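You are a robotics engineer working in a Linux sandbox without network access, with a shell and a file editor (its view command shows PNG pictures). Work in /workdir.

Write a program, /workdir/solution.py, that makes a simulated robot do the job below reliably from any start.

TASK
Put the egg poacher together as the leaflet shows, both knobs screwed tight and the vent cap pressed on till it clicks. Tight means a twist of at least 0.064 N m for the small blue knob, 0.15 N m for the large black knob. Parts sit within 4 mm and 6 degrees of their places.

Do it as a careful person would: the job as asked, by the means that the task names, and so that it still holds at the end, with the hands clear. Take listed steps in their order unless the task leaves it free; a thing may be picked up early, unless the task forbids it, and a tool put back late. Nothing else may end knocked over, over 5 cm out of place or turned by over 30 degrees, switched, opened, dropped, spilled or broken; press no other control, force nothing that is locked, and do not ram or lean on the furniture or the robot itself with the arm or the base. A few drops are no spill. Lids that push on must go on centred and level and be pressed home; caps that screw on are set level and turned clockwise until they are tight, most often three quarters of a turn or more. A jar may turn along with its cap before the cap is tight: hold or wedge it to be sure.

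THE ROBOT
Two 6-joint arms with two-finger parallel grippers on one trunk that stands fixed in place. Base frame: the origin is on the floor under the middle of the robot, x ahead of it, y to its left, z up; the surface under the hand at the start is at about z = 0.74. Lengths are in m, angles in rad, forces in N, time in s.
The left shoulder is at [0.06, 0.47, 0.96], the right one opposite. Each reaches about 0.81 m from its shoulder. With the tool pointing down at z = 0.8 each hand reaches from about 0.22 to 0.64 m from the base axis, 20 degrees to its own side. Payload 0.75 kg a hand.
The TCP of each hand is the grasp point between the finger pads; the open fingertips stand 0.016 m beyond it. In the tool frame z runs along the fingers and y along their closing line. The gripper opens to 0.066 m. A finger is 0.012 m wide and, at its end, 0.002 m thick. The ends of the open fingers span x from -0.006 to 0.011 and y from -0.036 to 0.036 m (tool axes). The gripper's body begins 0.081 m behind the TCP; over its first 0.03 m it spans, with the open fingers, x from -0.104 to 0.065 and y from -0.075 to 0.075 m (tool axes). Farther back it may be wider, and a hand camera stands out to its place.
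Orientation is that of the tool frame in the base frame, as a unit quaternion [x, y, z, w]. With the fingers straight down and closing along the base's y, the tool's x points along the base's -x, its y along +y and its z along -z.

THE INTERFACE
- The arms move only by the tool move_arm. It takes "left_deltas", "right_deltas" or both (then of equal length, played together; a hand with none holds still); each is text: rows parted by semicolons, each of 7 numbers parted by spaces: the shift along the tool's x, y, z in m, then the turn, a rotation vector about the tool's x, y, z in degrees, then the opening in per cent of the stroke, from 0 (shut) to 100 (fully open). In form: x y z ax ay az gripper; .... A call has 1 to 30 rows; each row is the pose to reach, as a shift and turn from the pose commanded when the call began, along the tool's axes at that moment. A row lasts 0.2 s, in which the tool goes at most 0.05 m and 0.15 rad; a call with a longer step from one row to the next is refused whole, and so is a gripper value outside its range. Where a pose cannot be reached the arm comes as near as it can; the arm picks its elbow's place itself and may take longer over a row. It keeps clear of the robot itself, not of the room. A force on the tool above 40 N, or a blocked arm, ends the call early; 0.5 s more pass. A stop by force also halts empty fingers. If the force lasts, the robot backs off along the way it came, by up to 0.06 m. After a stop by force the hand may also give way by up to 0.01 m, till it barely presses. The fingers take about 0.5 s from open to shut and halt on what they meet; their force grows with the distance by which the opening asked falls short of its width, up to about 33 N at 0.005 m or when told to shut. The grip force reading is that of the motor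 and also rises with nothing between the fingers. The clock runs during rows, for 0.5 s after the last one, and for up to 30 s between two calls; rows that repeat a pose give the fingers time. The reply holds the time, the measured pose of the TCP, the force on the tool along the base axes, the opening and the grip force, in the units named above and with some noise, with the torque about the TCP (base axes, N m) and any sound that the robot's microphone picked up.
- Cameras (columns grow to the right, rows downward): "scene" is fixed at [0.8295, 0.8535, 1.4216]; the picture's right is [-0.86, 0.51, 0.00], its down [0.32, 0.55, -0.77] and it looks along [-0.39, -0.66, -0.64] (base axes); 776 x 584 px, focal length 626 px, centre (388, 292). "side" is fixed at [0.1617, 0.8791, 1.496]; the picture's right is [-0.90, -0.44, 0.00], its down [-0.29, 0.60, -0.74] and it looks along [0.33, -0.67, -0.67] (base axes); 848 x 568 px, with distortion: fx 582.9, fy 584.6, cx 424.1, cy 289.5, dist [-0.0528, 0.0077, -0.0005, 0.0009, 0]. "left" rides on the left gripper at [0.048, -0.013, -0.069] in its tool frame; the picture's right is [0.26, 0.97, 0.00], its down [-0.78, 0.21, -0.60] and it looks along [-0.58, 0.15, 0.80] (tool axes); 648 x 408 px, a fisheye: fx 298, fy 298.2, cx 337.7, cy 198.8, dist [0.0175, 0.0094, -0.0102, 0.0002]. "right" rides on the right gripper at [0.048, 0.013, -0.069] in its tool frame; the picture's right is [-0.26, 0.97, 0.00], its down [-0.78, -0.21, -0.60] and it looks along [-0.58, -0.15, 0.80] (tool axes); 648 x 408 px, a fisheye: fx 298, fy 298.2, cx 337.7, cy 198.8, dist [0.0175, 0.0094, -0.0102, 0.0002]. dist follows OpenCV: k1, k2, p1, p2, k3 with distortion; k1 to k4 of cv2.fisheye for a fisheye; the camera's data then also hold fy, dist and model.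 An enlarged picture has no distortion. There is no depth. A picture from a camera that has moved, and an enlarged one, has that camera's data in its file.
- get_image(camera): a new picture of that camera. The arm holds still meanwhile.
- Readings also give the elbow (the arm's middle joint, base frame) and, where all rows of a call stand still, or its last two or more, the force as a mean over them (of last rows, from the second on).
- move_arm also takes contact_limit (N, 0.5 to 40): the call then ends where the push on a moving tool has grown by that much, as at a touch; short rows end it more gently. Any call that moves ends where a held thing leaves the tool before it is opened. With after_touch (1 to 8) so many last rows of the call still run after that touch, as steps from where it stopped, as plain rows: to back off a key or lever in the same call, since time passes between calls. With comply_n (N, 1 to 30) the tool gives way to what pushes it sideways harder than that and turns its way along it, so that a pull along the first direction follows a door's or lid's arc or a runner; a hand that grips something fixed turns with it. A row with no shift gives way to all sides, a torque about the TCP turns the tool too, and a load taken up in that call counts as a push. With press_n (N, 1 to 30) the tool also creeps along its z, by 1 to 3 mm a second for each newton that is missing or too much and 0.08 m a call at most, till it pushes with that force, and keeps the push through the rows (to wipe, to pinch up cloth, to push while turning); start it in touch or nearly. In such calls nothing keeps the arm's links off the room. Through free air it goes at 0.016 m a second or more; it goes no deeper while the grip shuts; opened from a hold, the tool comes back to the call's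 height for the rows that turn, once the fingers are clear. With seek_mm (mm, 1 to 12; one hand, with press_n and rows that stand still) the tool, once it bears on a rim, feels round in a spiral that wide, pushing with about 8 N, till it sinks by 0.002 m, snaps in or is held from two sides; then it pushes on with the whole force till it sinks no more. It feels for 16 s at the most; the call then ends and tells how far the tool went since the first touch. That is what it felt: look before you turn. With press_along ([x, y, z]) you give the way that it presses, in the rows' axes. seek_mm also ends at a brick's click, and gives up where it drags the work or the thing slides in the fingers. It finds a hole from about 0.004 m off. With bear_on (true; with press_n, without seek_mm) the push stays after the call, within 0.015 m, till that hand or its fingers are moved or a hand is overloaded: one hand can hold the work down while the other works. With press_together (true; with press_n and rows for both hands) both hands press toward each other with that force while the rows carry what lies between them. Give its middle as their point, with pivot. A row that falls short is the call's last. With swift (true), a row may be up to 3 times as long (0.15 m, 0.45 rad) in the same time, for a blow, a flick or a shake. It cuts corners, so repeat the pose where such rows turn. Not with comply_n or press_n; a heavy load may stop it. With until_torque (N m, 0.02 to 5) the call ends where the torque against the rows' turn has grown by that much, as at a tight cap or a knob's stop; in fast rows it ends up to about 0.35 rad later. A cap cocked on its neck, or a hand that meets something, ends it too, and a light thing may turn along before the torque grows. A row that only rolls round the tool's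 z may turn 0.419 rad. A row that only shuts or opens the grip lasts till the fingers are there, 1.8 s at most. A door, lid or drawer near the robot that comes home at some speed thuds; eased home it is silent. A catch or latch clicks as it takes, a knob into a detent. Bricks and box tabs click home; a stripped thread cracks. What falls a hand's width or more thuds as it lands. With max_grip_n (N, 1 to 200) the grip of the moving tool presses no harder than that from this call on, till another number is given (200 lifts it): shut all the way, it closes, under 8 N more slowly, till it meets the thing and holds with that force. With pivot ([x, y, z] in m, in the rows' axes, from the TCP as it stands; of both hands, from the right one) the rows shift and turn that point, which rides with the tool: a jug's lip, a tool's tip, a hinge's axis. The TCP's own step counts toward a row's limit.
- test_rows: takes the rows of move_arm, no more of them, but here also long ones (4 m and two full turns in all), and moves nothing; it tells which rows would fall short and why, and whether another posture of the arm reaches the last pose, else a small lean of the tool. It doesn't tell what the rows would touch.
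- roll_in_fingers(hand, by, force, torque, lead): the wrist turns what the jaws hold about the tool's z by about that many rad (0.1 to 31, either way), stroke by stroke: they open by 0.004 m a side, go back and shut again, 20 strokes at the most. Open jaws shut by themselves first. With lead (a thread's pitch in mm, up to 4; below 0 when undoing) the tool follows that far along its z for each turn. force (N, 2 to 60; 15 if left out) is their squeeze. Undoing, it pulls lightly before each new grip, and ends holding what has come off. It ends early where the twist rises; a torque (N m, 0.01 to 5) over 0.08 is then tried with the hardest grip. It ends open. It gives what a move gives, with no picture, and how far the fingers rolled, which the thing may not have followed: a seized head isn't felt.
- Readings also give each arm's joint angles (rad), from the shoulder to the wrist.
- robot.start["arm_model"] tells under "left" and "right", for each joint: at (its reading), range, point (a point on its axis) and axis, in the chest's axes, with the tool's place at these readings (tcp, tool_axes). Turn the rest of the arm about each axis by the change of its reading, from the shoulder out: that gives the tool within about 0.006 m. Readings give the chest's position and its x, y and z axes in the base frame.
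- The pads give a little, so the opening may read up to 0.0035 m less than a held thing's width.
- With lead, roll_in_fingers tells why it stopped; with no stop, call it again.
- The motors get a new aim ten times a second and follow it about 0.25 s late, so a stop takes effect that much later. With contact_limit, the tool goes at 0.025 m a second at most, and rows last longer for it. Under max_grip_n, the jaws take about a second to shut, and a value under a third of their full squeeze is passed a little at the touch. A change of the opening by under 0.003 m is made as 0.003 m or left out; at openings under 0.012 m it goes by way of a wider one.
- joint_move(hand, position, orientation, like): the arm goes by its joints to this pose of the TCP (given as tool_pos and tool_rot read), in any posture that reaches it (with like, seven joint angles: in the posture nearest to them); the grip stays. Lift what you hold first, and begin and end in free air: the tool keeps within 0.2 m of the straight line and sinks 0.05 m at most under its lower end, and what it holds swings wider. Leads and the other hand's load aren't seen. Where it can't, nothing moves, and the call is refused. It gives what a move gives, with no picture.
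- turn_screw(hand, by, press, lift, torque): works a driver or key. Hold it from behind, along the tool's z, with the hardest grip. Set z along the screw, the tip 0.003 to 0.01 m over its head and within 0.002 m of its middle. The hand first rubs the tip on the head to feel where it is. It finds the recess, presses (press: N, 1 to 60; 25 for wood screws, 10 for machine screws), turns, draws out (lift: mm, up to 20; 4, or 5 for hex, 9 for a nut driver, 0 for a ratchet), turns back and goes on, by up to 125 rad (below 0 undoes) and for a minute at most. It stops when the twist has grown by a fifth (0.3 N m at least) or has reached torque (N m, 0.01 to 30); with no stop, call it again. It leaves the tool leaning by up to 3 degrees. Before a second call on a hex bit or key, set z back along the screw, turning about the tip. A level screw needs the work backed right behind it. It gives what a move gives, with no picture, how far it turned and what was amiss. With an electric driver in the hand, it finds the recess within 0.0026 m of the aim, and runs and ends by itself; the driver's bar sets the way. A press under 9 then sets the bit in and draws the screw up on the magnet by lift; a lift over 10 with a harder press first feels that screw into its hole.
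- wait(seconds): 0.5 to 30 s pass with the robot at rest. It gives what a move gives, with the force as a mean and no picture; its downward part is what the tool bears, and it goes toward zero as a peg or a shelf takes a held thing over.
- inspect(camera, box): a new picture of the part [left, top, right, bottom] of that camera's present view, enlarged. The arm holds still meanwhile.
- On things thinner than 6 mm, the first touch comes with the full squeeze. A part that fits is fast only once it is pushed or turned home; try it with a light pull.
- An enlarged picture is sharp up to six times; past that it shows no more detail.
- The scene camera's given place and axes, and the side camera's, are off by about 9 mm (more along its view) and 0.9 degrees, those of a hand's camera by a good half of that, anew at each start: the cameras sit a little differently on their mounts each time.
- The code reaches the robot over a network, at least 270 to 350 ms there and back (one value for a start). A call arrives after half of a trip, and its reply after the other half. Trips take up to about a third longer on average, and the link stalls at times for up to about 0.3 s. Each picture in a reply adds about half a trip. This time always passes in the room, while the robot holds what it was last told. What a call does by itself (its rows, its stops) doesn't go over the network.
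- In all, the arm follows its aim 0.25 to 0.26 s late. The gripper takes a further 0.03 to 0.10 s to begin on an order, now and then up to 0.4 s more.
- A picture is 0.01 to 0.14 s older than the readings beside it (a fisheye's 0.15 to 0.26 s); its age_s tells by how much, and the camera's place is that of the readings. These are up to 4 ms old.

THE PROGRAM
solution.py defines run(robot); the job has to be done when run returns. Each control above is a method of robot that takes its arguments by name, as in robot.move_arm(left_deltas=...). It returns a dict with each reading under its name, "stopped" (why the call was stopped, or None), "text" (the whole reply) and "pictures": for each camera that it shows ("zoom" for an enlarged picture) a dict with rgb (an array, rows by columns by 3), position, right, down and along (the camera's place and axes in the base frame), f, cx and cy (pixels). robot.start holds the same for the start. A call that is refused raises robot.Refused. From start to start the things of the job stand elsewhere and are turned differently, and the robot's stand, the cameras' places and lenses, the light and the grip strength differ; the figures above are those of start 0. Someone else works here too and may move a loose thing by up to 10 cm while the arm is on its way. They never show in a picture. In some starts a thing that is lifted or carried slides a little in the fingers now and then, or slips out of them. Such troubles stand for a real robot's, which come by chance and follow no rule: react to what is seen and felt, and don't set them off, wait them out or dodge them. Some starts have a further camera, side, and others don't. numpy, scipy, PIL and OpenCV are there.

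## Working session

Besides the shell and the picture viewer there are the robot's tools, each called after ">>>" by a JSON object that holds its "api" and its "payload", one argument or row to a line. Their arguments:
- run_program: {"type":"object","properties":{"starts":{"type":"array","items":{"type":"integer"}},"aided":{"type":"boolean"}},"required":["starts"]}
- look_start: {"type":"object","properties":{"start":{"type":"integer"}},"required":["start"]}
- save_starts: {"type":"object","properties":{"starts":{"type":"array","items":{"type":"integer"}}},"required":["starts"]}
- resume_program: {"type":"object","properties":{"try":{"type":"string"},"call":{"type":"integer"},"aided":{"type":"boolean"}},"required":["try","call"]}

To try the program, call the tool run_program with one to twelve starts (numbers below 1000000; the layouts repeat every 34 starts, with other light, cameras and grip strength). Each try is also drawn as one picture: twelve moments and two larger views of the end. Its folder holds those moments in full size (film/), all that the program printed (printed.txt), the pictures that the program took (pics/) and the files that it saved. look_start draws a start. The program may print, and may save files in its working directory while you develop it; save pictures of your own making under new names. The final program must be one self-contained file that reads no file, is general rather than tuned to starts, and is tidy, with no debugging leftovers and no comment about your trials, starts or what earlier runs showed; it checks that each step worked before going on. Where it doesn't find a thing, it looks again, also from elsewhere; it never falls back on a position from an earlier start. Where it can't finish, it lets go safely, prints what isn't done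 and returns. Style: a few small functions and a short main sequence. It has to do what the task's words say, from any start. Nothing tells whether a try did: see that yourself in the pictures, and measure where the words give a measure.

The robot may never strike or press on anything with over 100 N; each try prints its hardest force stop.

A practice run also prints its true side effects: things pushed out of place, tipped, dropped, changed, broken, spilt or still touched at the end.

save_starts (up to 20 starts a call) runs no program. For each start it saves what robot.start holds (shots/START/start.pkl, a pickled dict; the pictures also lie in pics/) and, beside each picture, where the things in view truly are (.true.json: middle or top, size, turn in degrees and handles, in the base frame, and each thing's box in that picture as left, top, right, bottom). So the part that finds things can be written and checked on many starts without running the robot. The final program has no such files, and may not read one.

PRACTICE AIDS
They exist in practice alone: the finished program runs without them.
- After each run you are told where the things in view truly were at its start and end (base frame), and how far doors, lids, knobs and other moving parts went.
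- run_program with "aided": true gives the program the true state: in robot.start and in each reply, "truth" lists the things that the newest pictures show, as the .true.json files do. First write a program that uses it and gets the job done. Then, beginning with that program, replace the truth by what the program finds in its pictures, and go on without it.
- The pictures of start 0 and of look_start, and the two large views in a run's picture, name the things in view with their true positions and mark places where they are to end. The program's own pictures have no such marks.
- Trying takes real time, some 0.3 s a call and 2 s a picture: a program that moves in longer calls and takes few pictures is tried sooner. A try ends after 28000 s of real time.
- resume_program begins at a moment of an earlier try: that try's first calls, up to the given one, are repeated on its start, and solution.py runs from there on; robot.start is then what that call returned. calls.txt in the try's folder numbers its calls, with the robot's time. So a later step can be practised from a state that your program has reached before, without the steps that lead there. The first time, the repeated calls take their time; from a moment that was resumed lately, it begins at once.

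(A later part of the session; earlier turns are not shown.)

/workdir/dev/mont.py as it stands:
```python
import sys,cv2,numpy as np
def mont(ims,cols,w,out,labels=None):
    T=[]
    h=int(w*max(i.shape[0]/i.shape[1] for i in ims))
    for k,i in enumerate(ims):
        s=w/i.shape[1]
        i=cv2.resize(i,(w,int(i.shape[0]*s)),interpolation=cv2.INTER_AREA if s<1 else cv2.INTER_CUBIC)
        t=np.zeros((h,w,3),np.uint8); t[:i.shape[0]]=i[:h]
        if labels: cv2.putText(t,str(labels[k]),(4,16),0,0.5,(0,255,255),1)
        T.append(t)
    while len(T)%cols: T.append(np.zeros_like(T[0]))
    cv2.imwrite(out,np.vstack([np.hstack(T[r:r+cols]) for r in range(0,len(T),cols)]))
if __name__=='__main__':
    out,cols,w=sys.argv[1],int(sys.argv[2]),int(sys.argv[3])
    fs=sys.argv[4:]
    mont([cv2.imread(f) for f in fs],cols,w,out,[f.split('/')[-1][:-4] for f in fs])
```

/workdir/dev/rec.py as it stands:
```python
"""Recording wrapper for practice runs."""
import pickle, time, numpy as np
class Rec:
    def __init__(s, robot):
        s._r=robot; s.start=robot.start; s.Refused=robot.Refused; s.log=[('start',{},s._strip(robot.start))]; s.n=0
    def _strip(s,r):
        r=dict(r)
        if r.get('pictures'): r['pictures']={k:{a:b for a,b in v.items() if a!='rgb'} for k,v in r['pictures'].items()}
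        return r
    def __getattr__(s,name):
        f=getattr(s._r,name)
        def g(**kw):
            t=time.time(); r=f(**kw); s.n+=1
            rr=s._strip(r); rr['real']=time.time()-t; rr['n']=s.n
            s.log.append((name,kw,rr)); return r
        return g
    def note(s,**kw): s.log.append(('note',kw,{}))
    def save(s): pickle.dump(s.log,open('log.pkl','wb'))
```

>>> {"api": "run_program", "payload": {
  "starts": [0]
}}

```text
start 0: the program ran to its end; ended at 137 s after 93 calls; force stops 0; side effects: none; picture: runs/005_start0/film.png
truly, at the start (base frame, m): poacher pan middle [0.562, -0.054, 0.771], turned -44.0 degrees; cup carrier middle [0.522, 0.284, 0.751], turned -72.0 degrees; yellow poaching cup middle [0.301, 0.448, 0.764], turned -86.0 degrees; yellow poaching cup middle [0.438, 0.561, 0.764], turned -35.0 degrees; yellow poaching cup middle [0.598, 0.499, 0.764], turned 111.0 degrees; yellow poaching cup middle [0.662, 0.208, 0.764], turned 161.0 degrees; glass poacher lid middle [0.524, -0.227, 0.771], turned -130.0 degrees; black heat collar middle [0.298, -0.385, 0.744], turned -69.0 degrees; small blue knob middle [0.301, 0.312, 0.75], turned -117.0 degrees; large black knob middle [0.569, -0.46, 0.754], turned -161.0 degrees; red vent cap middle [0.736, -0.286, 0.748], turned 10.0 degrees
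truly, at the end (base frame, m): poacher pan middle [0.562, -0.054, 0.771], turned -44.0 degrees; cup carrier middle [0.522, 0.284, 0.751], turned -72.0 degrees; yellow poaching cup middle [0.301, 0.448, 0.764], turned -86.0 degrees; yellow poaching cup middle [0.438, 0.561, 0.764], turned -35.0 degrees; yellow poaching cup middle [0.598, 0.499, 0.764], turned 111.0 degrees; yellow poaching cup middle [0.662, 0.208, 0.764], turned 161.0 degrees; glass poacher lid middle [0.524, -0.227, 0.771], turned -130.0 degrees; black heat collar middle [0.298, -0.385, 0.744], turned -69.0 degrees; small blue knob middle [0.301, 0.312, 0.75], turned -117.0 degrees; large black knob middle [0.569, -0.46, 0.754], turned -161.0 degrees; red vent cap middle [0.736, -0.286, 0.748], turned 10.0 degrees; egg poacher leaflet middle [0.822, 0.17, 0.873], turned -90.0 degrees
e
left [ 0.511 -0.005  0.86 ] err [-364.4  257.3   14.9] [   2.2   -0.6 -113.6] [-0.3, 2.3, 0.5] None
left [ 0.511 -0.005  0.86 ] err [-365.   257.2   14.6] [   2.3   -0.5 -114. ] [-0.8, -0.6, -0.1] None
left [0.35 0.   0.9 ] err [-137.4  396.4   16.3] [ 1.800e+00  1.000e-01 -1.138e+02] [4.0, -2.4, -1.6] None
left [0.3  0.15 0.82] err [ 68.5 231.3  22.9] [   1.5   -0.  -113.8] [-4.8, 0.9, 2.6] None
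left [0.35 0.45 1.  ] err [ 228.9 -204.5   -8.7] [   2.3   -0.8 -113.7] [-0.4, 0.1, 2.4] None
right [ 0.5   -0.227  0.98 ] err [-2.9 -0.6  4.5] [0.5 0.1 0.1] [-10.7, -6.4, -4.5] None
right [ 0.524 -0.227  0.88 ] err [ 0.   4.5 12.1] [ 0.7 -0.5  0.1] [2.8, 1.4, 3.7] None
right [ 0.524 -0.227  0.835] err [ 2.4  3.2 10.9] [ 0.5 -0.6 -0.1] [3.3, 2.1, 3.7] None
right [ 0.524 -0.227  0.85 ] err [-1.4  0.4 -4.5] [-0.2  0.7 -0.4] [-2.3, -1.5, -1.6] None
right [ 0.524 -0.227  0.85 ] err [-1.6  1.3 -4.2] [0.  0.6 0. ] [-4.4, -2.1, -1.0] None
right [ 0.3   -0.385  0.9  ] err [ 0.6  0.9 -1.6] [0.7 0.2 0. ] [6.7, 3.1, -1.5] None
right [ 0.298 -0.385  0.79 ] err [4.8 2.1 5.8] [ 1.1 -0.9 -0.3] [1.7, 0.2, 2.6] None
right [ 0.569 -0.46   0.81 ] err [-0.6  4.7  2.9] [ 0.9 -0.  -0.1] [-11.5, -0.2, 1.3] None
right [ 0.569 -0.46   0.88 ] err [ -4.1   1.2 -19.5] [ 0.7  2.3 -0.5] [-2.0, -0.3, -4.4] None
right [ 0.7   -0.286  0.9  ] err [-58.1 -73.9  -7. ] [ 0.8 -0.5 17.5] [-7.6, -1.8, -0.5] None
right [ 0.736 -0.286  0.8  ] err [-91.4 -72.9  80.7] [ 0.5 -0.8 52.2] [-4.7, -1.7, 1.1] None
right [ 0.68 -0.25  0.92] err [ -92.2 -129.3   60.5] [ 1.   1.  52.2] [16.3, 3.2, 2.7] None
right [0.51 0.   0.95] err [-226.3 -366.2   73.9] [ 0.6 -0.3 51.9] [6.1, 2.5, 1.7] None
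right [ 0.511 -0.005  0.86 ] err [-222.3 -358.4   82. ] [ 0.4 -1.2 51.9] [0.1, 1.2, 2.9] None
right [ 0.511 -0.005  0.86 ] err [-224.5 -360.3   78.2] [ 0.3 -1.  52.3] [3.6, 2.2, 2.0] None
right [ 0.511 -0.005  0.86 ] err [-225. -361.   78.] [ 0.4 -0.7 52.3] [-1.8, -1.2, 0.8] None
right [ 0.35 -0.1   0.9 ] err [ -87.8 -448.9   71.3] [ 0.9 -0.8 52.3] [-4.2, 1.8, -4.1] None
right [ 0.35 -0.45  1.  ] err [ 157.1 -290.4   59. ] [ 1.4 -0.7 52.4] [-10.1, 6.7, -4.1] None
right [ 0.35 -0.45  1.  ] err [ 158.  -291.2   62.5] [ 0.8 -1.1 52.3] [2.8, -1.4, 3.3] None
right [ 0.35 -0.45  1.  ] err [ 157.4 -290.9   61.4] [ 1.2 -0.9 52.2] [-8.3, 4.1, -3.9] None
right [ 0.35 -0.45  1.  ] err [ 157.7 -291.3   61.1] [ 1.1 -0.9 52.2] [1.6, -0.2, 2.8] None
right [ 0.35 -0.45  1.  ] err [ 158.1 -291.7   57. ] [ 1.3 -0.7 52.2] [4.8, -2.4, 4.2] None
```

```bash
cd /workdir; d=$(ls -d runs/*/ | tail -1); echo $d; cat $d/printed.txt; ls $d
```

```text
runs/005_start0/
right [ 0.35 -0.45  1.  ] err [ 3.7 -0.9 -1.6] [0.7 0.5 0.1] [7.4, 1.3, 1.0] None
left [0.364 0.207 1.004] err [0.  0.1 0.2] [ 0.1 -0.  -0. ] [-1.3, 0.8, -1.0] None
left [0.364 0.207 1.004] err [0.1 0.1 0.3] [ 0.1 -0.  -0. ] [-2.0, 0.3, -2.2] None
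left [0.364 0.207 1.004] err [-0.4 -0.5  0.3] [-0.1  0.1 -0.1] [-0.2, -0.3, -1.3] None
left [0.364 0.207 1.004] err [-0.2 -0.4  0.3] [0.  0.1 0. ] [-1.2, 0.3, -0.5] None
left [0.364 0.207 1.004] err [-0.1 -0.3  0.4] [-0.   0.1 -0.1] [-1.8, 1.2, -0.8] None
left [0.5   0.284 0.95 ] err [-0.9 -0.4 -1.3] [-0.1  0.2 -0.1] [-8.7, 2.7, -1.9] None
left [0.522 0.284 0.86 ] err [ 1.1 -1.5  3.9] [-0.2 -0.2  0. ] [0.1, -0.9, 3.0] None
left [0.522 0.284 0.8  ] err [ 1.8 -1.9  5.8] [-0.3 -0.3  0. ] [1.9, -1.1, 2.4] None
left [0.522 0.284 0.82 ] err [ -5.4   1.  -15.1] [0.2 1.9 0.3] [-1.3, 0.8, -4.0] None
left [0.522 0.284 0.84 ] err [ -5.1   1.4 -15.6] [0.5 1.9 0.2] [2.5, -1.4, -2.6] None
left [0.522 0.284 0.84 ] err [ -4.3   0.8 -13.9] [ 1.6  1.1 93. ] [7.6, -2.6, -1.7] None
left [0.35 0.35 0.9 ] err [166.  -68.3 -73.8] [  2.5  -0.8 162.1] [1.5, -0.5, -3.9] None
left [0.3   0.312 0.8  ] err [216.2 -30.5  27. ] [  -2.1    1.4 -167.8] [-1.3, 1.7, -3.2] None
left [0.3   0.448 0.83 ] err [ 248.9 -304.2   39.8] [   1.     1.  -168.4] [-13.6, 8.4, -1.8] None
left [0.44 0.56 0.86] err [   6.  -534.2   20. ] [   0.3    2.4 -156.7] [2.6, -3.2, -1.6] None
left [0.6  0.45 0.9 ] err [-259.2 -407.9   -2.3] [   1.     3.1 -142.6] [6.0, -9.8, -0.1] None
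left [0.62 0.25 0.9 ] err [-289.5 -200.1   -2.6] [   2.1    2.1 -113.4] [6.4, -9.2, -0.3] None
left [0.51 0.   0.95] err [-360.9  249.1   13.1] [   2.4    0.3 -113.7] [2.6, -5.1, 0.0] None
left [ 0.511 -0.005  0.86 ] err [-363.3  256.7   15.3] [   2.3   -0.8 -114. ] [-0.4, -0.8, 3.1] None
left [ 0.511 -0.005  0.86 ] err [-364.4  257.3   14.9] [   2.2   -0.6 -113.6] [-0.3, 2.3, 0.5] None
left [ 0.511 -0.005  0.86 ] err [-365.   257.2   14.6] [   2.3   -0.5 -114. ] [-0.8, -0.6, -0.1] None
left [0.35 0.   0.9 ] err [-137.4  396.4   16.3] [ 1.800e+00  1.000e-01 -1.138e+02] [4.0, -2.4, -1.6] None
left [0.3  0.15 0.82] err [ 68.5 231.3  22.9] [   1.5   -0.  -113.8] [-4.8, 0.9, 2.6] None
left [0.35 0.45 1.  ] err [ 228.9 -204.5   -8.7] [   2.3   -0.8 -113.7] [-0.4, 0.1, 2.4] None
right [ 0.5   -0.227  0.98 ] err [-2.9 -0.6  4.5] [0.5 0.1 0.1] [-10.7, -6.4, -4.5] None
right [ 0.524 -0.227  0.88 ] err [ 0.   4.5 12.1] [ 0.7 -0.5  0.1] [2.8, 1.4, 3.7] None
right [ 0.524 -0.227  0.835] err [ 2.4  3.2 10.9] [ 0.5 -0.6 -0.1] [3.3, 2.1, 3.7] None
right [ 0.524 -0.227  0.85 ] err [-1.4  0.4 -4.5] [-0.2  0.7 -0.4] [-2.3, -1.5, -1.6] None
right [ 0.524 -0.227  0.85 ] err [-1.6  1.3 -4.2] [0.  0.6 0. ] [-4.4, -2.1, -1.0] None
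right [ 0.3   -0.385  0.9  ] err [ 0.6  0.9 -1.6] [0.7 0.2 0. ] [6.7, 3.1, -1.5] None
right [ 0.298 -0.385  0.79 ] err [4.8 2.1 5.8] [ 1.1 -0.9 -0.3] [1.7, 0.2, 2.6] None
right [ 0.569 -0.46   0.81 ] err [-0.6  4.7  2.9] [ 0.9 -0.  -0.1] [-11.5, -0.2, 1.3] None
right [ 0.569 -0.46   0.88 ] err [ -4.1   1.2 -19.5] [ 0.7  2.3 -0.5] [-2.0, -0.3, -4.4] None
right [ 0.7   -0.286  0.9  ] err [-58.1 -73.9  -7. ] [ 0.8 -0.5 17.5] [-7.6, -1.8, -0.5] None
right [ 0.736 -0.286  0.8  ] err [-91.4 -72.9  80.7] [ 0.5 -0.8 52.2] [-4.7, -1.7, 1.1] None
right [ 0.68 -0.25  0.92] err [ -92.2 -129.3   60.5] [ 1.   1.  52.2] [16.3, 3.2, 2.7] None
right [0.51 0.   0.95] err [-226.3 -366.2   73.9] [ 0.6 -0.3 51.9] [6.1, 2.5, 1.7] None
right [ 0.511 -0.005  0.86 ] err [-222.3 -358.4   82. ] [ 0.4 -1.2 51.9] [0.1, 1.2, 2.9] None
right [ 0.511 -0.005  0.86 ] err [-224.5 -360.3   78.2] [ 0.3 -1.  52.3] [3.6, 2.2, 2.0] None
right [ 0.511 -0.005  0.86 ] err [-225. -361.   78.] [ 0.4 -0.7 52.3] [-1.8, -1.2, 0.8] None
right [ 0.35 -0.1   0.9 ] err [ -87.8 -448.9   71.3] [ 0.9 -0.8 52.3] [-4.2, 1.8, -4.1] None
right [ 0.35 -0.45  1.  ] err [ 157.1 -290.4   59. ] [ 1.4 -0.7 52.4] [-10.1, 6.7, -4.1] None
right [ 0.35 -0.45  1.  ] err [ 158.  -291.2   62.5] [ 0.8 -1.1 52.3] [2.8, -1.4, 3.3] None
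right [ 0.35 -0.45  1.  ] err [ 157.4 -290.9   61.4] [ 1.2 -0.9 52.2] [-8.3, 4.1, -3.9] None
right [ 0.35 -0.45  1.  ] err [ 157.7 -291.3   61.1] [ 1.1 -0.9 52.2] [1.6, -0.2, 2.8] None
right [ 0.35 -0.45  1.  ] err [ 158.1 -291.7   57. ] [ 1.3 -0.7 52.2] [4.8, -2.4, 4.2] None
calls.txt
film
film.png
i003.png
i005.png
i007.png
i009.png
i011.png
i013.png
i015.png
i017.png
i019.png
i021.png
i023.png
i025.png
i027.png
i029.png
i031.png
i033.png
i035.png
i037.png
i039.png
i041.png
i043.png
i045.png
i047.png
i049.png
i051.png
i053.png
i055.png
i057.png
i059.png
i061.png
i063.png
i065.png
i067.png
i069.png
i071.png
i073.png
i075.png
i077.png
i079.png
i081.png
i083.png
i085.png
i087.png
i089.png
i091.png
i093.png
log.pkl
pics
printed.txt
solution.py
```

```bash
cd /workdir/runs/005_start0; python3 - <<'E'
import pickle,numpy as np
L=pickle.load(open('log.pkl','rb'))
for n in ('move_arm','get_image'):
    t=[r['real'] for a,k,r in L if a==n]; print(n,len(t),np.mean(t),np.max(t))
for a,k,r in L:
    if a=='move_arm' and r['n'] in (22,74,76):
        print(r['n'],r['text'])
E
python3 ../../dev/mont.py /tmp/a.png 3 648 i003.png i007.png i009.png i013.png i015.png i017.png i019.png i051.png i053.png i055.png i063.png i065.png
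```

```text
move_arm 47 6.853361251506399 17.109285354614258
get_image 46 2.9283683610999067 4.3994300365448
22 time_s: 31.2
left_tool_pos: [0.5177, 0.2848, 0.8261]
left_tool_rot: [0.989, -0.148, -0.015, 0.0]
left_force: [7.6, -2.6, -1.7]
left_ft_torque: [0.08, 0.23, 0.01]
left_opening: 0.066
left_grip_force: 0.0
left_joint angles: [0.382, 0.661, 0.0, 1.374, 0.007, 1.136, -3.06]
left_elbow: [0.275, 0.3839, 1.1602]
left hand out of reach, approached as far as the arm can: row 11 (row 11: joint 6 at its end (1 is at the shoulder); short by 0.001 m and 0.14 rad)
right_tool_pos: [0.3506, -0.4516, 0.9988]
right_tool_rot: [0.0, 1.0, 0.006, -0.004]
right_force: [1.0, 0.4, -0.7]
right_ft_torque: [-0.04, -0.03, 0.0]
right_opening: 0.066
right_grip_force: 0.1
right_joint angles: [0.054, -0.194, 0.0, 1.991, 0.014, 1.353, 0.051]
right_elbow: [0.0609, -0.4699, 1.2659]
left joints allow a turn about the tool's z of: [0.0, -6.109]
chest position: [-0.0, 0.0001, 0.96]
chest axes: [[1.0, 0.0, 0.0], [0.0, 1.0, 0.0], [0.0, 0.0, 1.0]]
74 time_s: 109.6
left_tool_pos: [0.5767, 0.2439, 0.9865]
left_tool_rot: [0.837, 0.547, 0.012, -0.001]
left_force: [-0.8, -0.2, 0.0]
left_mean force: [-0.31, 0.13, 0.97]
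left_ft_torque: [0.01, 0.0, 0.0]
left_opening: 0.066
left_grip_force: 0.1
left_joint angles: [0.421, 0.99, 0.0, 0.201, -0.023, 1.939, -1.574]
left_elbow: [0.3189, 0.354, 1.0749]
right_tool_pos: [0.2837, -0.3662, 1.0239]
right_tool_rot: [0.719, -0.695, -0.004, -0.004]
right_force: [6.1, 2.5, 1.7]
right_mean force: [6.11, 1.97, 1.64]
right_ft_torque: [0.13, -0.17, -0.02]
right_opening: 0.066
right_grip_force: 0.1
right_joint angles: [0.426, -0.367, 0.0, 2.063, 0.009, 1.442, -1.182]
right_elbow: [0.013, -0.491, 1.2611]
right joints allow a turn about the tool's z of: [4.189, -1.745]
chest position: [-0.0, 0.0001, 0.96]
chest axes: [[1.0, 0.0, 0.0], [0.0, 1.0, 0.0], [0.0, 0.0, 1.0]]
76 time_s: 112.0
left_tool_pos: [0.5769, 0.2437, 0.9862]
left_tool_rot: [0.837, 0.547, 0.012, -0.001]
left_force: [-0.6, -0.2, 0.6]
left_mean force: [-0.22, 0.23, 0.87]
left_ft_torque: [0.0, -0.05, 0.01]
left_opening: 0.066
left_grip_force: 0.0
left_joint angles: [0.421, 0.99, 0.0, 0.201, -0.023, 1.939, -1.574]
left_elbow: [0.3189, 0.354, 1.0749]
right_tool_pos: [0.2887, -0.3634, 0.942]
right_tool_rot: [0.719, -0.695, 0.0, -0.011]
right_force: [0.1, 1.2, 2.9]
right_mean force: [0.58, 0.74, 3.42]
right_ft_torque: [-0.06, 0.15, -0.05]
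right_opening: 0.066
right_grip_force: 0.1
right_joint angles: [0.429, -0.279, 0.0, 2.272, 0.009, 1.127, -1.182]
right_elbow: [0.0371, -0.4809, 1.265]
right joints allow a turn about the tool's z of: [4.189, -1.745]
chest position: [-0.0, 0.0001, 0.96]
chest axes: [[1.0, 0.0, 0.0], [0.0, 1.0, 0.0], [0.0, 0.0, 1.0]]
```

View /tmp/a.png

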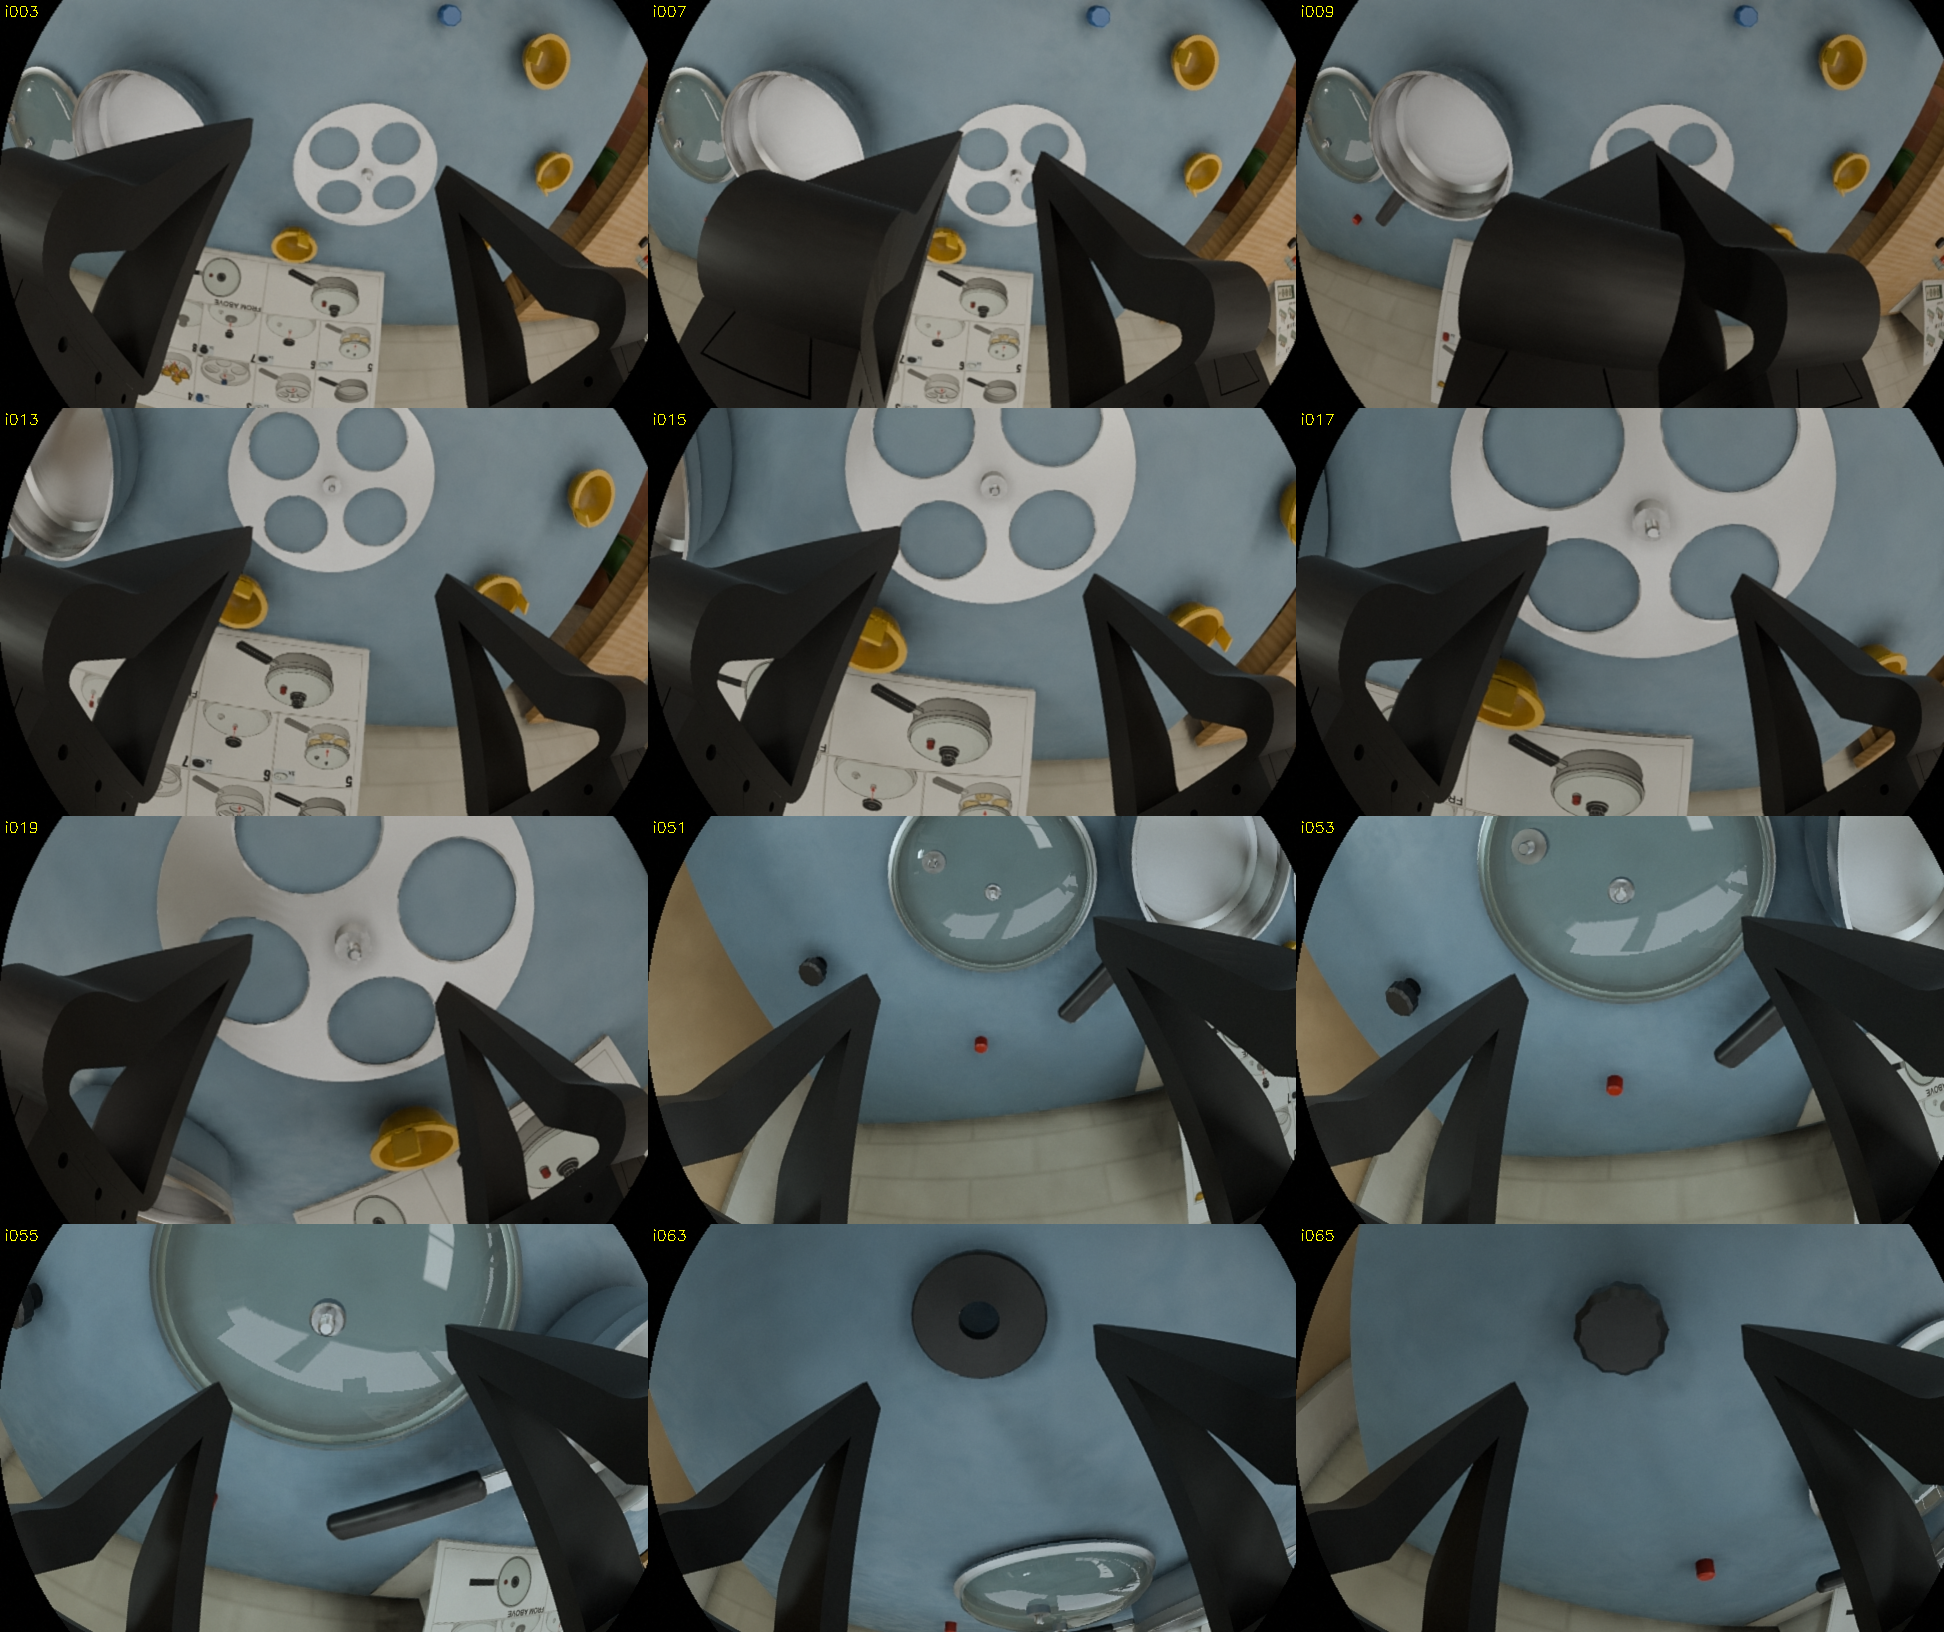

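```bash
cd /workdir
cat > dev/kin.py <<'E'
import numpy as np
from scipy.spatial.transform import Rotation as Ro
J=[0,1,3,4,5,6]
def rot(v): return Ro.from_rotvec(v).as_matrix()
def rvec(R): return Ro.from_matrix(R).as_rotvec()
class Kin:
    def __init__(s,start,hand):
        m=start['arm_model'][hand]
        s.at=np.array(m['at'])[J]; s.pt=np.array(m['point'])[J]+[0,0,0.96]; a=np.array(m['axis'])[J]; s.ax=a/np.linalg.norm(a,axis=1)[:,None]
        s.rng=np.array(m['range'])[J]; s.p0=np.array(m['tcp'])+[0,0,0.96]; s.R0=Ro.from_matrix(np.array(m['tool_axes']).T).as_matrix()
    def fk(s,q):
        R=np.eye(3); t=np.zeros(3); A=[];P=[]
        for k in range(6):
            A.append(R@s.ax[k]); P.append(R@s.pt[k]+t)
            Q=rot(s.ax[k]*(q[k]-s.at[k])); t=R@(s.pt[k]-Q@s.pt[k])+t; R=R@Q
        p=R@s.p0+t; A=np.array(A); P=np.array(P)
        s.A,s.P=A,P
        return p,R@s.R0,np.vstack([np.cross(A,p-P).T,A.T])
    def ik(s,p,R,q):
        q=np.array(q,float)
        for _ in range(40):
            p1,R1,Jm=s.fk(q); e=np.r_[p-p1,rvec(R@R1.T)]
            if np.abs(e).max()<1e-7: break
            d=np.linalg.solve(Jm.T@Jm+1e-8*np.eye(6),Jm.T@e); q+=d*min(1,0.3/np.abs(d).max())
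        return q
E
cat > /tmp/a.py <<'E'
import sys; sys.path.insert(0,'/workdir/dev')
from kin import *
import pickle
np.set_printoptions(precision=1,suppress=True,linewidth=200)
L=pickle.load(open('runs/005_start0/log.pkl','rb'))
S=L[0][2]
for h in ('left','right'):
    K=Kin(S,h); last=None
    for i,(a,k,r) in enumerate(L):
        if a=='move_arm' and h+'_deltas' in k:
            q=np.array(r[h+'_joint angles'])[J]; p,R,_=K.fk(q)
            Rr=Ro.from_quat(r[h+'_tool_rot']).as_matrix()
            n=L[i+1][1]; qc=K.ik(n['p'],n['R'],q); qr=K.ik(np.array(r[h+'_tool_pos']),Rr,q)
            if np.abs(qc-q).max()>0.2: break
            print(h,r['n'],'fk-read',(p-r[h+'_tool_pos'])*1000,np.degrees(rvec(R@Rr.T)),'q-qc mrad',(qr-qc)*1000,'moved',(q-last)*1000 if last is not None else '')
            last=q
E
python3 /tmp/a.py
```

```text
left 2 fk-read [-0.  -0.4 -0.1] [-0.1  0.   0. ] q-qc mrad [ 0.6  0.6 -1.4 -1.5  2.2  0.8] moved 
left 4 fk-read [ 0.1 -0.1 -0.2] [-0. -0.  0.] q-qc mrad [ 0.4  0.8 -2.  -1.5  2.6  0.6] moved [ 0.  0.  0. -2.  0.  0.]
left 6 fk-read [-0.  -0.2 -0.2] [-0.   0.   0.1] q-qc mrad [ 0.2  0.1 -1.1  2.8  1.2 -2.2] moved [ 0.  0.  0.  5.  0. -2.]
left 8 fk-read [-0.4 -0.2 -0.1] [-0.1  0.1 -0. ] q-qc mrad [ 0.4  1.2 -2.7  1.3  3.   0.2] moved [0. 0. 0. 0. 1. 0.]
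left 10 fk-read [-0.3 -0.2 -0.2] [-0.   0.   0.1] q-qc mrad [ 0.1  1.2 -3.   1.3  3.3 -2.1] moved [ 0.  0.  0. -1.  0.  0.]
left 12 fk-read [-0.1  0.1  0. ] [ 0.  -0.   0.1] q-qc mrad [ 0.1  0.6  3.5  3.5 -1.2 -2.6] moved [-314.  283. -234.    1.  -59. -312.]
left 14 fk-read [ 0.1 -0.3  0.4] [-0. -0. -0.] q-qc mrad [ 1.1 -3.4 -8.   2.4  6.1  0.2] moved [ -16.  159.   23.    0. -190.  -16.]
left 16 fk-read [-0.  -0.1 -0.5] [ 0.1  0.1 -0.1] q-qc mrad [ 0.9 -7.6 -7.7  3.8  7.5 -1. ] moved [   0.   91.   50.    0. -142.   -2.]
left 18 fk-read [-0.1 -0.3 -0. ] [ 0.  -0.1  0.1] q-qc mrad [-1.7 28.5  3.8 10.9 -0.6 -2.5] moved [   -2.     0.     2.     6.    35. -1045.]
left 20 fk-read [-0.1  0.4 -0. ] [ 0.1  0.1 -0. ] q-qc mrad [-0.4 29.   4.6  4.6  0.1  0.3] moved [    0.   -30.   -17.    -6.    51. -1047.]
right 1 fk-read [-0.   0.3  0.1] [-0.  -0.   0.1] q-qc mrad [-12.3  17.8 -12.3  12.7   1.8 -17.2] moved 
right 50 fk-read [-0.4 -0.1  0.1] [ 0.   0.  -0.1] q-qc mrad [ -1.4 -14.3   8.9   8.    3.3  -3.6] moved [ 445.  698. -899.   -3.  192.  450.]
right 52 fk-read [-0.3 -0.   0.6] [ 0.   0.1 -0. ] q-qc mrad [  5.  -13.4 -17.3   7.1  18.1   1.3] moved [ -16.  148.   54.    0. -211.  -18.]
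right 54 fk-read [ 0.1 -0.9 -0.3] [-0.1  0.1 -0. ] q-qc mrad [  2.1 -11.1 -18.1   3.4  16.1   2.5] moved [  -4.   58.   58.   -6. -116. -523.]
right 56 fk-read [-0.3 -0.3  0.1] [ 0.  -0.  -0.1] q-qc mrad [ 1.1 11.7 -5.7  2.3  7.2  7.4] moved [    0.     0.     0.    -1.    23. -1040.]
right 58 fk-read [ 0.5 -0.2  0.3] [ 0.  -0.  -0.1] q-qc mrad [ 1.5  9.2 -2.2  5.9  2.3 -1.3] moved [   0.    0.   -2.    5.   -2. 2433.]
right 60 fk-read [ 0.2 -0.1 -0.1] [ 0.  -0.1 -0.1] q-qc mrad [ -6.8   5.7   0.6  14.4  -7.2 -15.2] moved [ -150.  -894.  1145.     7.  -261. -1550.]
right 62 fk-read [ 0.   0.1 -0.4] [-0.   0.   0.1] q-qc mrad [ -8.2 -18.8  -6.4  24.4   4.3 -23.1] moved [   2.  299.  125.   10. -442.   -9.]
right 64 fk-read [-0.4 -0.  -0.6] [-0.   0.1  0. ] q-qc mrad [ 3.3 -7.1  2.7 17.   3.2 -2.3] moved [ -312.   588. -1134.    -8.   567.  -475.]
right 66 fk-read [0.1 0.2 0.4] [ 0.1 -0.1 -0. ] q-qc mrad [-2.6 36.7  3.2 13.6 -0.7  1.9] moved [   -6.   -56.   -72.    -2.   164. -1043.]
```

```bash
cd /workdir; cat > dev/arm0.py <<'E'
from kin import *
DOWN=np.diag([-1.,1,-1])
def rz(a): return Ro.from_euler('z',a,degrees=True).as_matrix()
class Arm:
    def __init__(s,robot,name):
        s.r=robot; s.n=name; s.K=Kin(robot.start,name); s.q=s.K.at.copy(); s.g=100; s.qr=s.q.copy()
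    def send(s,Q,g=None,**kw):
        g=s.g if g is None else g
        p0,R0,_=s.K.fk(s.q); rows=[]
        for q in Q:
            p,R,_=s.K.fk(q); rows.append(list(R0.T@(p-p0))+list(np.degrees(rvec(R0.T@R)))+[g])
        r=s.r.move_arm(**{s.n+'_deltas':';'.join(' '.join('%.6f'%v for v in row) for row in rows)},**kw)
        s.q=np.array(Q[-1]); s.g=g
        s.qr=s.K.ik(np.array(r[s.n+'_tool_pos']),Ro.from_quat(r[s.n+'_tool_rot']).as_matrix(),np.array(r[s.n+'_joint angles'])[J])
        s.r.note(hand=s.n,qc=s.q.copy(),qr=s.qr.copy(),g=g)
        if 'out of reach' in r['text'] or r['stopped']: print('!!',r['text']); s.q=s.qr.copy()
        return r
    def plan(s,p,R):
        q=s.K.ik(np.array(p),R,s.q); q[5]=(q[5]+np.pi)%(2*np.pi)-np.pi
        p1,R1,_=s.K.fk(q)
        if np.linalg.norm(p1-p)>1e-4 or (q<s.K.rng[:,0]+0.06).any() or (q>s.K.rng[:,1]-0.06).any() or q[2]<0.3: return None
        return q
    def go(s,p,R,g=None,hold=0):
        q=s.plan(p,R)
        if q is None: print('unreachable',p); return None
        p0,R0,_=s.K.fk(s.q)
        n=int(max(1,np.ceil(np.linalg.norm(p-p0)/0.035),np.ceil(np.abs(q-s.q).max()/0.12)))
        Q=[s.q+(q-s.q)*k/n for k in range(1,n+1)]+[q]*hold
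        while Q:
            r=s.send(Q[:30],g); Q=Q[30:]
        return r
E
cat > solution.py <<'E'
import numpy as np, sys, pickle, cv2, time
sys.path.insert(0,'/workdir/dev')
from rec import Rec
from arm0 import *
def proj(p,X):
    d=np.array(X)-p['position']
    return np.array([p['cx']+p['f']*(d@p['right'])/(d@p['along']), p['cy']+p['f']*(d@p['down'])/(d@p['along'])])
def run(robot):
    print('t0',time.time())
    robot=Rec(robot)
    L,Rr=Arm(robot,'left'),Arm(robot,'right')
    T={}
    for t in robot.start['truth']:
        c=np.array(t['centre'])
        if t['name']=='poacher pan': c[:2]-=0.0705*np.array([np.cos(np.radians(t['yaw'])),np.sin(np.radians(t['yaw']))])
        T.setdefault(t['name'].split()[-1] if 'knob' not in t['name'] else t['name'].split()[1],[]).append(c)
    def shot(a):
        p=robot.get_image(camera=a.n)['pictures'][a.n]
        cv2.imwrite('i%03d.png'%robot.n,p['rgb'][:,:,::-1])
    def at(a,c,z,yaw,back=0.0,tilt=(0,0)):
        R=rz(yaw)@DOWN@rot(np.radians([tilt[0],tilt[1],0]))
        if a.go(np.array([c[0],c[1],z])+back*(rz(yaw)@DOWN)[:,0],R,hold=1) is not None: shot(a)
    try:
        Rr.go(np.array([0.25,-0.6,1.0]),DOWN); L.go(np.array([0.25,0.6,1.0]),DOWN)
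        for cam in ('scene','side'):
            P=robot.start['pictures'][cam]
            for n,cs in T.items():
                u=proj(P,cs[0]); big=n in('pan','lid','carrier')
                w=max(64,0.125*P['f']/np.linalg.norm(cs[0]-P['position'])) if big else 64
                try:
                    p=robot.inspect(camera=cam,box=[int(u[0]-w),int(u[1]-w*.75),int(u[0]+w),int(u[1]+w*.75)])['pictures']['zoom']
                    cv2.imwrite('z%03d_%s_%s.png'%(robot.n,cam,n),p['rgb'][:,:,::-1])
                except robot.Refused as e: print(e)
        c=T['carrier'][0]; pan=T['pan'][0]; lid=T['lid'][0]
        at(L,c,0.93,0,0.05); at(L,c,0.84,-40,0.02); at(L,c,0.84,-120,0.02); at(L,c,0.87,60,0.03); at(L,c,0.80,0)
        at(L,T['cup'][0],0.85,-50,0.02); at(L,T['blue'][0],0.86,-20,0.04); at(L,T['blue'][0],0.79,-20,0.0)
        at(L,pan,0.92,-40,0.05); at(L,pan,0.84,-40); at(L,pan,0.86,-130,0.02); at(L,pan,0.87,50,0.02)
        L.go(np.array([pan[0],pan[1],0.88]),rz(-40)@DOWN)
        q0=L.q.copy(); step=np.array([1.5,6,4,4,4,4])*1e-3
        for k in [1,2,3,4,5,6,7,8,7,6,5,4,3,2,1,0,-1,-2,-3,-4,-5,-6,-7,-8,-6,-4,-2,0,2,4,6,8]:
            L.send([q0+k*step])
            if k in (8,-8): shot(L)
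        L.go(np.array([0.3,0.45,0.95]),DOWN)
        at(Rr,lid,0.95,0,0.06); at(Rr,lid,0.86,40,0.03); at(Rr,lid,0.86,120,0.03); at(Rr,lid,0.87,-60,0.03); at(Rr,lid,0.83,20)
        at(Rr,lid,0.86,20,0.13,(0,-30))
        at(Rr,pan,0.92,40,0.05); at(Rr,pan,0.84,40); at(Rr,pan,0.86,130,0.02); at(Rr,pan,0.87,-50,0.02)
    finally:
        robot.save(); print('t1',time.time())
E
```

```text
(no output)
```

>>> {"api": "run_program", "payload": {
  "starts": [8,13,24,2],
  "aided": true
}}

```text
start 8: the program ran to its end; ended at 115 s after 82 calls; force stops 0; side effects: none; picture: runs/006_start8/film.png
truly, at the start (base frame, m): poacher pan middle [0.578, -0.059, 0.771], turned -34.0 degrees; cup carrier middle [0.473, 0.253, 0.751], turned -41.0 degrees; yellow poaching cup middle [0.456, 0.486, 0.764], turned -60.0 degrees; yellow poaching cup middle [0.652, 0.476, 0.764], turned -16.0 degrees; yellow poaching cup middle [0.664, 0.28, 0.764], turned -177.0 degrees; yellow poaching cup middle [0.66, 0.129, 0.764], turned 179.0 degrees; glass poacher lid middle [0.52, -0.27, 0.771], turned -130.0 degrees; black heat collar middle [0.637, -0.514, 0.744], turned -110.0 degrees; small blue knob middle [0.29, -0.044, 0.75], turned -110.0 degrees; large black knob middle [0.281, -0.375, 0.754], turned 76.0 degrees; red vent cap middle [0.484, -0.447, 0.748], turned 166.0 degrees
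truly, at the end (base frame, m): poacher pan middle [0.578, -0.059, 0.771], turned -34.0 degrees; cup carrier middle [0.473, 0.253, 0.751], turned -41.0 degrees; yellow poaching cup middle [0.456, 0.486, 0.764], turned -60.0 degrees; yellow poaching cup middle [0.652, 0.476, 0.764], turned -16.0 degrees; yellow poaching cup middle [0.664, 0.28, 0.764], turned -177.0 degrees; yellow poaching cup middle [0.66, 0.129, 0.764], turned 179.0 degrees; glass poacher lid middle [0.52, -0.27, 0.771], turned -130.0 degrees; black heat collar middle [0.637, -0.514, 0.744], turned -110.0 degrees; small blue knob middle [0.313, -0.032, 0.75], turned -125.0 degrees; large black knob middle [0.281, -0.375, 0.754], turned 76.0 degrees; red vent cap middle [0.484, -0.447, 0.748], turned 166.0 degrees
t0 1798474670.3732502
unreachable [0.48125063 0.01256248 0.92      ]
unreachable [ 0.51955285 -0.0195769   0.84      ]
unreachable [ 0.5324086  -0.00425601  0.86      ]
unreachable [ 0.5066971  -0.03489779  0.87      ]
unreachable [ 0.51955285 -0.0195769   0.88      ]
unreachable [ 0.48125063 -0.05171628  0.92      ]
unreachable [ 0.51955285 -0.0195769   0.84      ]
unreachable [ 0.5324086  -0.03489779  0.86      ]
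unreachable [ 0.5066971  -0.00425601  0.87      ]
t1 1798475029.25781

start 13: the program ran to its end; ended at 107 s after 78 calls; force stops 0; side effects: none; picture: runs/006_start13/film.png
truly, at the start (base frame, m): poacher pan middle [0.578, -0.059, 0.771], turned -34.0 degrees; cup carrier middle [0.5, 0.219, 0.751], turned -67.0 degrees; yellow poaching cup middle [0.435, 0.38, 0.764], turned 180.0 degrees; yellow poaching cup middle [0.363, 0.479, 0.764], turned 128.0 degrees; yellow poaching cup middle [0.468, 0.47, 0.764], turned 177.0 degrees; yellow poaching cup middle [0.668, 0.126, 0.764], turned -178.0 degrees; glass poacher lid middle [0.542, -0.268, 0.771], turned -139.0 degrees; black heat collar middle [0.751, -0.387, 0.744], turned 12.0 degrees; small blue knob middle [0.335, -0.199, 0.75], turned -79.0 degrees; large black knob middle [0.434, -0.48, 0.754], turned 0.0 degrees; red vent cap middle [0.694, -0.449, 0.748], turned -12.0 degrees
truly, at the end (base frame, m): poacher pan middle [0.578, -0.059, 0.771], turned -34.0 degrees; cup carrier middle [0.5, 0.219, 0.751], turned -67.0 degrees; yellow poaching cup middle [0.435, 0.38, 0.764], turned 180.0 degrees; yellow poaching cup middle [0.363, 0.479, 0.764], turned 128.0 degrees; yellow poaching cup middle [0.468, 0.47, 0.764], turned 177.0 degrees; yellow poaching cup middle [0.668, 0.126, 0.764], turned -178.0 degrees; glass poacher lid middle [0.542, -0.268, 0.771], turned -139.0 degrees; black heat collar middle [0.751, -0.387, 0.744], turned 12.0 degrees; small blue knob middle [0.335, -0.199, 0.75], turned -79.0 degrees; large black knob middle [0.434, -0.48, 0.754], turned 0.0 degrees; red vent cap middle [0.694, -0.449, 0.748], turned -12.0 degrees
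t0 1798474669.6407726
unreachable [ 0.2974123  -0.18531919  0.86      ]
unreachable [ 0.335 -0.199  0.79 ]
unreachable [0.48125063 0.01256248 0.92      ]
unreachable [ 0.51955285 -0.0195769   0.84      ]
unreachable [ 0.5324086  -0.00425601  0.86      ]
unreachable [ 0.5066971  -0.03489779  0.87      ]
unreachable [ 0.51955285 -0.0195769   0.88      ]
unreachable [ 0.48125063 -0.05171628  0.92      ]
unreachable [ 0.51955285 -0.0195769   0.84      ]
unreachable [ 0.5324086  -0.03489779  0.86      ]
unreachable [ 0.5066971  -0.00425601  0.87      ]
t1 1798474998.3185372

start 24: the program ran to its end; ended at 116 s after 84 calls; force stops 0; side effects: none; picture: runs/006_start24/film.png
truly, at the start (base frame, m): poacher pan middle [0.56, -0.077, 0.771], turned -30.0 degrees; cup carrier middle [0.515, 0.225, 0.751], turned -70.0 degrees; yellow poaching cup middle [0.345, 0.37, 0.764], turned -161.0 degrees; yellow poaching cup middle [0.56, 0.534, 0.764], turned -155.0 degrees; yellow poaching cup middle [0.67, 0.439, 0.764], turned 21.0 degrees; yellow poaching cup middle [0.664, 0.121, 0.764], turned 180.0 degrees; glass poacher lid middle [0.445, -0.246, 0.771], turned -112.0 degrees; black heat collar middle [0.417, -0.429, 0.744], turned 85.0 degrees; small blue knob middle [0.351, 0.165, 0.75], turned 16.0 degrees; large black knob middle [0.514, -0.458, 0.754], turned -53.0 degrees; red vent cap middle [0.598, -0.437, 0.748], turned 84.0 degrees
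truly, at the end (base frame, m): poacher pan middle [0.56, -0.077, 0.771], turned -30.0 degrees; cup carrier middle [0.515, 0.225, 0.751], turned -70.0 degrees; yellow poaching cup middle [0.345, 0.37, 0.764], turned -161.0 degrees; yellow poaching cup middle [0.56, 0.534, 0.764], turned -155.0 degrees; yellow poaching cup middle [0.67, 0.439, 0.764], turned 21.0 degrees; yellow poaching cup middle [0.664, 0.121, 0.764], turned 180.0 degrees; glass poacher lid middle [0.445, -0.246, 0.771], turned -112.0 degrees; black heat collar middle [0.417, -0.429, 0.744], turned 85.0 degrees; small blue knob middle [0.351, 0.165, 0.75], turned 16.0 degrees; large black knob middle [0.514, -0.458, 0.754], turned -53.0 degrees; red vent cap middle [0.598, -0.437, 0.748], turned 84.0 degrees; egg poacher leaflet middle [0.822, 0.12, 0.873], turned -90.0 degrees
t0 1798474668.984148
unreachable [ 0.46064299 -0.00961062  0.92      ]
unreachable [ 0.49894521 -0.04175     0.84      ]
unreachable [ 0.51180096 -0.02642911  0.86      ]
unreachable [ 0.48608946 -0.05707089  0.87      ]
unreachable [ 0.49894521 -0.04175     0.88      ]
unreachable [ 0.49894521 -0.04175     0.84      ]
unreachable [ 0.51180096 -0.05707089  0.86      ]
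unreachable [ 0.48608946 -0.02642911  0.87      ]
t1 1798475031.8676653

start 2: the program ran to its end; ended at 109 s after 82 calls; force stops 0; side effects: none; picture: runs/006_start2/film.png
truly, at the start (base frame, m): poacher pan middle [0.628, -0.109, 0.771], turned -34.0 degrees; cup carrier middle [0.512, 0.183, 0.751], turned -83.0 degrees; yellow poaching cup middle [0.299, 0.255, 0.764], turned 87.0 degrees; yellow poaching cup middle [0.432, 0.349, 0.764], turned -102.0 degrees; yellow poaching cup middle [0.582, 0.429, 0.764], turned 87.0 degrees; yellow poaching cup middle [0.677, 0.111, 0.764], turned 175.0 degrees; glass poacher lid middle [0.503, -0.272, 0.771], turned -134.0 degrees; black heat collar middle [0.425, -0.58, 0.744], turned 102.0 degrees; small blue knob middle [0.345, 0.024, 0.75], turned -86.0 degrees; large black knob middle [0.544, -0.49, 0.754], turned 110.0 degrees; red vent cap middle [0.755, -0.508, 0.748], turned 153.0 degrees
truly, at the end (base frame, m): poacher pan middle [0.628, -0.109, 0.771], turned -34.0 degrees; cup carrier middle [0.512, 0.183, 0.751], turned -83.0 degrees; yellow poaching cup middle [0.299, 0.255, 0.764], turned 87.0 degrees; yellow poaching cup middle [0.432, 0.349, 0.764], turned -102.0 degrees; yellow poaching cup middle [0.582, 0.429, 0.764], turned 87.0 degrees; yellow poaching cup middle [0.677, 0.111, 0.764], turned 175.0 degrees; glass poacher lid middle [0.503, -0.272, 0.771], turned -134.0 degrees; black heat collar middle [0.425, -0.58, 0.744], turned 102.0 degrees; small blue knob middle [0.346, 0.026, 0.75], turned -97.0 degrees; large black knob middle [0.544, -0.49, 0.754], turned 110.0 degrees; red vent cap middle [0.755, -0.508, 0.748], turned 153.0 degrees
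t0 1798474670.7160988
unreachable [ 0.53125063 -0.03743752  0.92      ]
unreachable [ 0.56955285 -0.0695769   0.84      ]
unreachable [ 0.5824086  -0.05425601  0.86      ]
unreachable [ 0.5566971  -0.08489779  0.87      ]
unreachable [ 0.56955285 -0.0695769   0.88      ]
unreachable [ 0.53125063 -0.10171628  0.92      ]
unreachable [ 0.56955285 -0.0695769   0.84      ]
unreachable [ 0.5824086  -0.08489779  0.86      ]
unreachable [ 0.5566971  -0.05425601  0.87      ]
t1 1798475015.8332858
```

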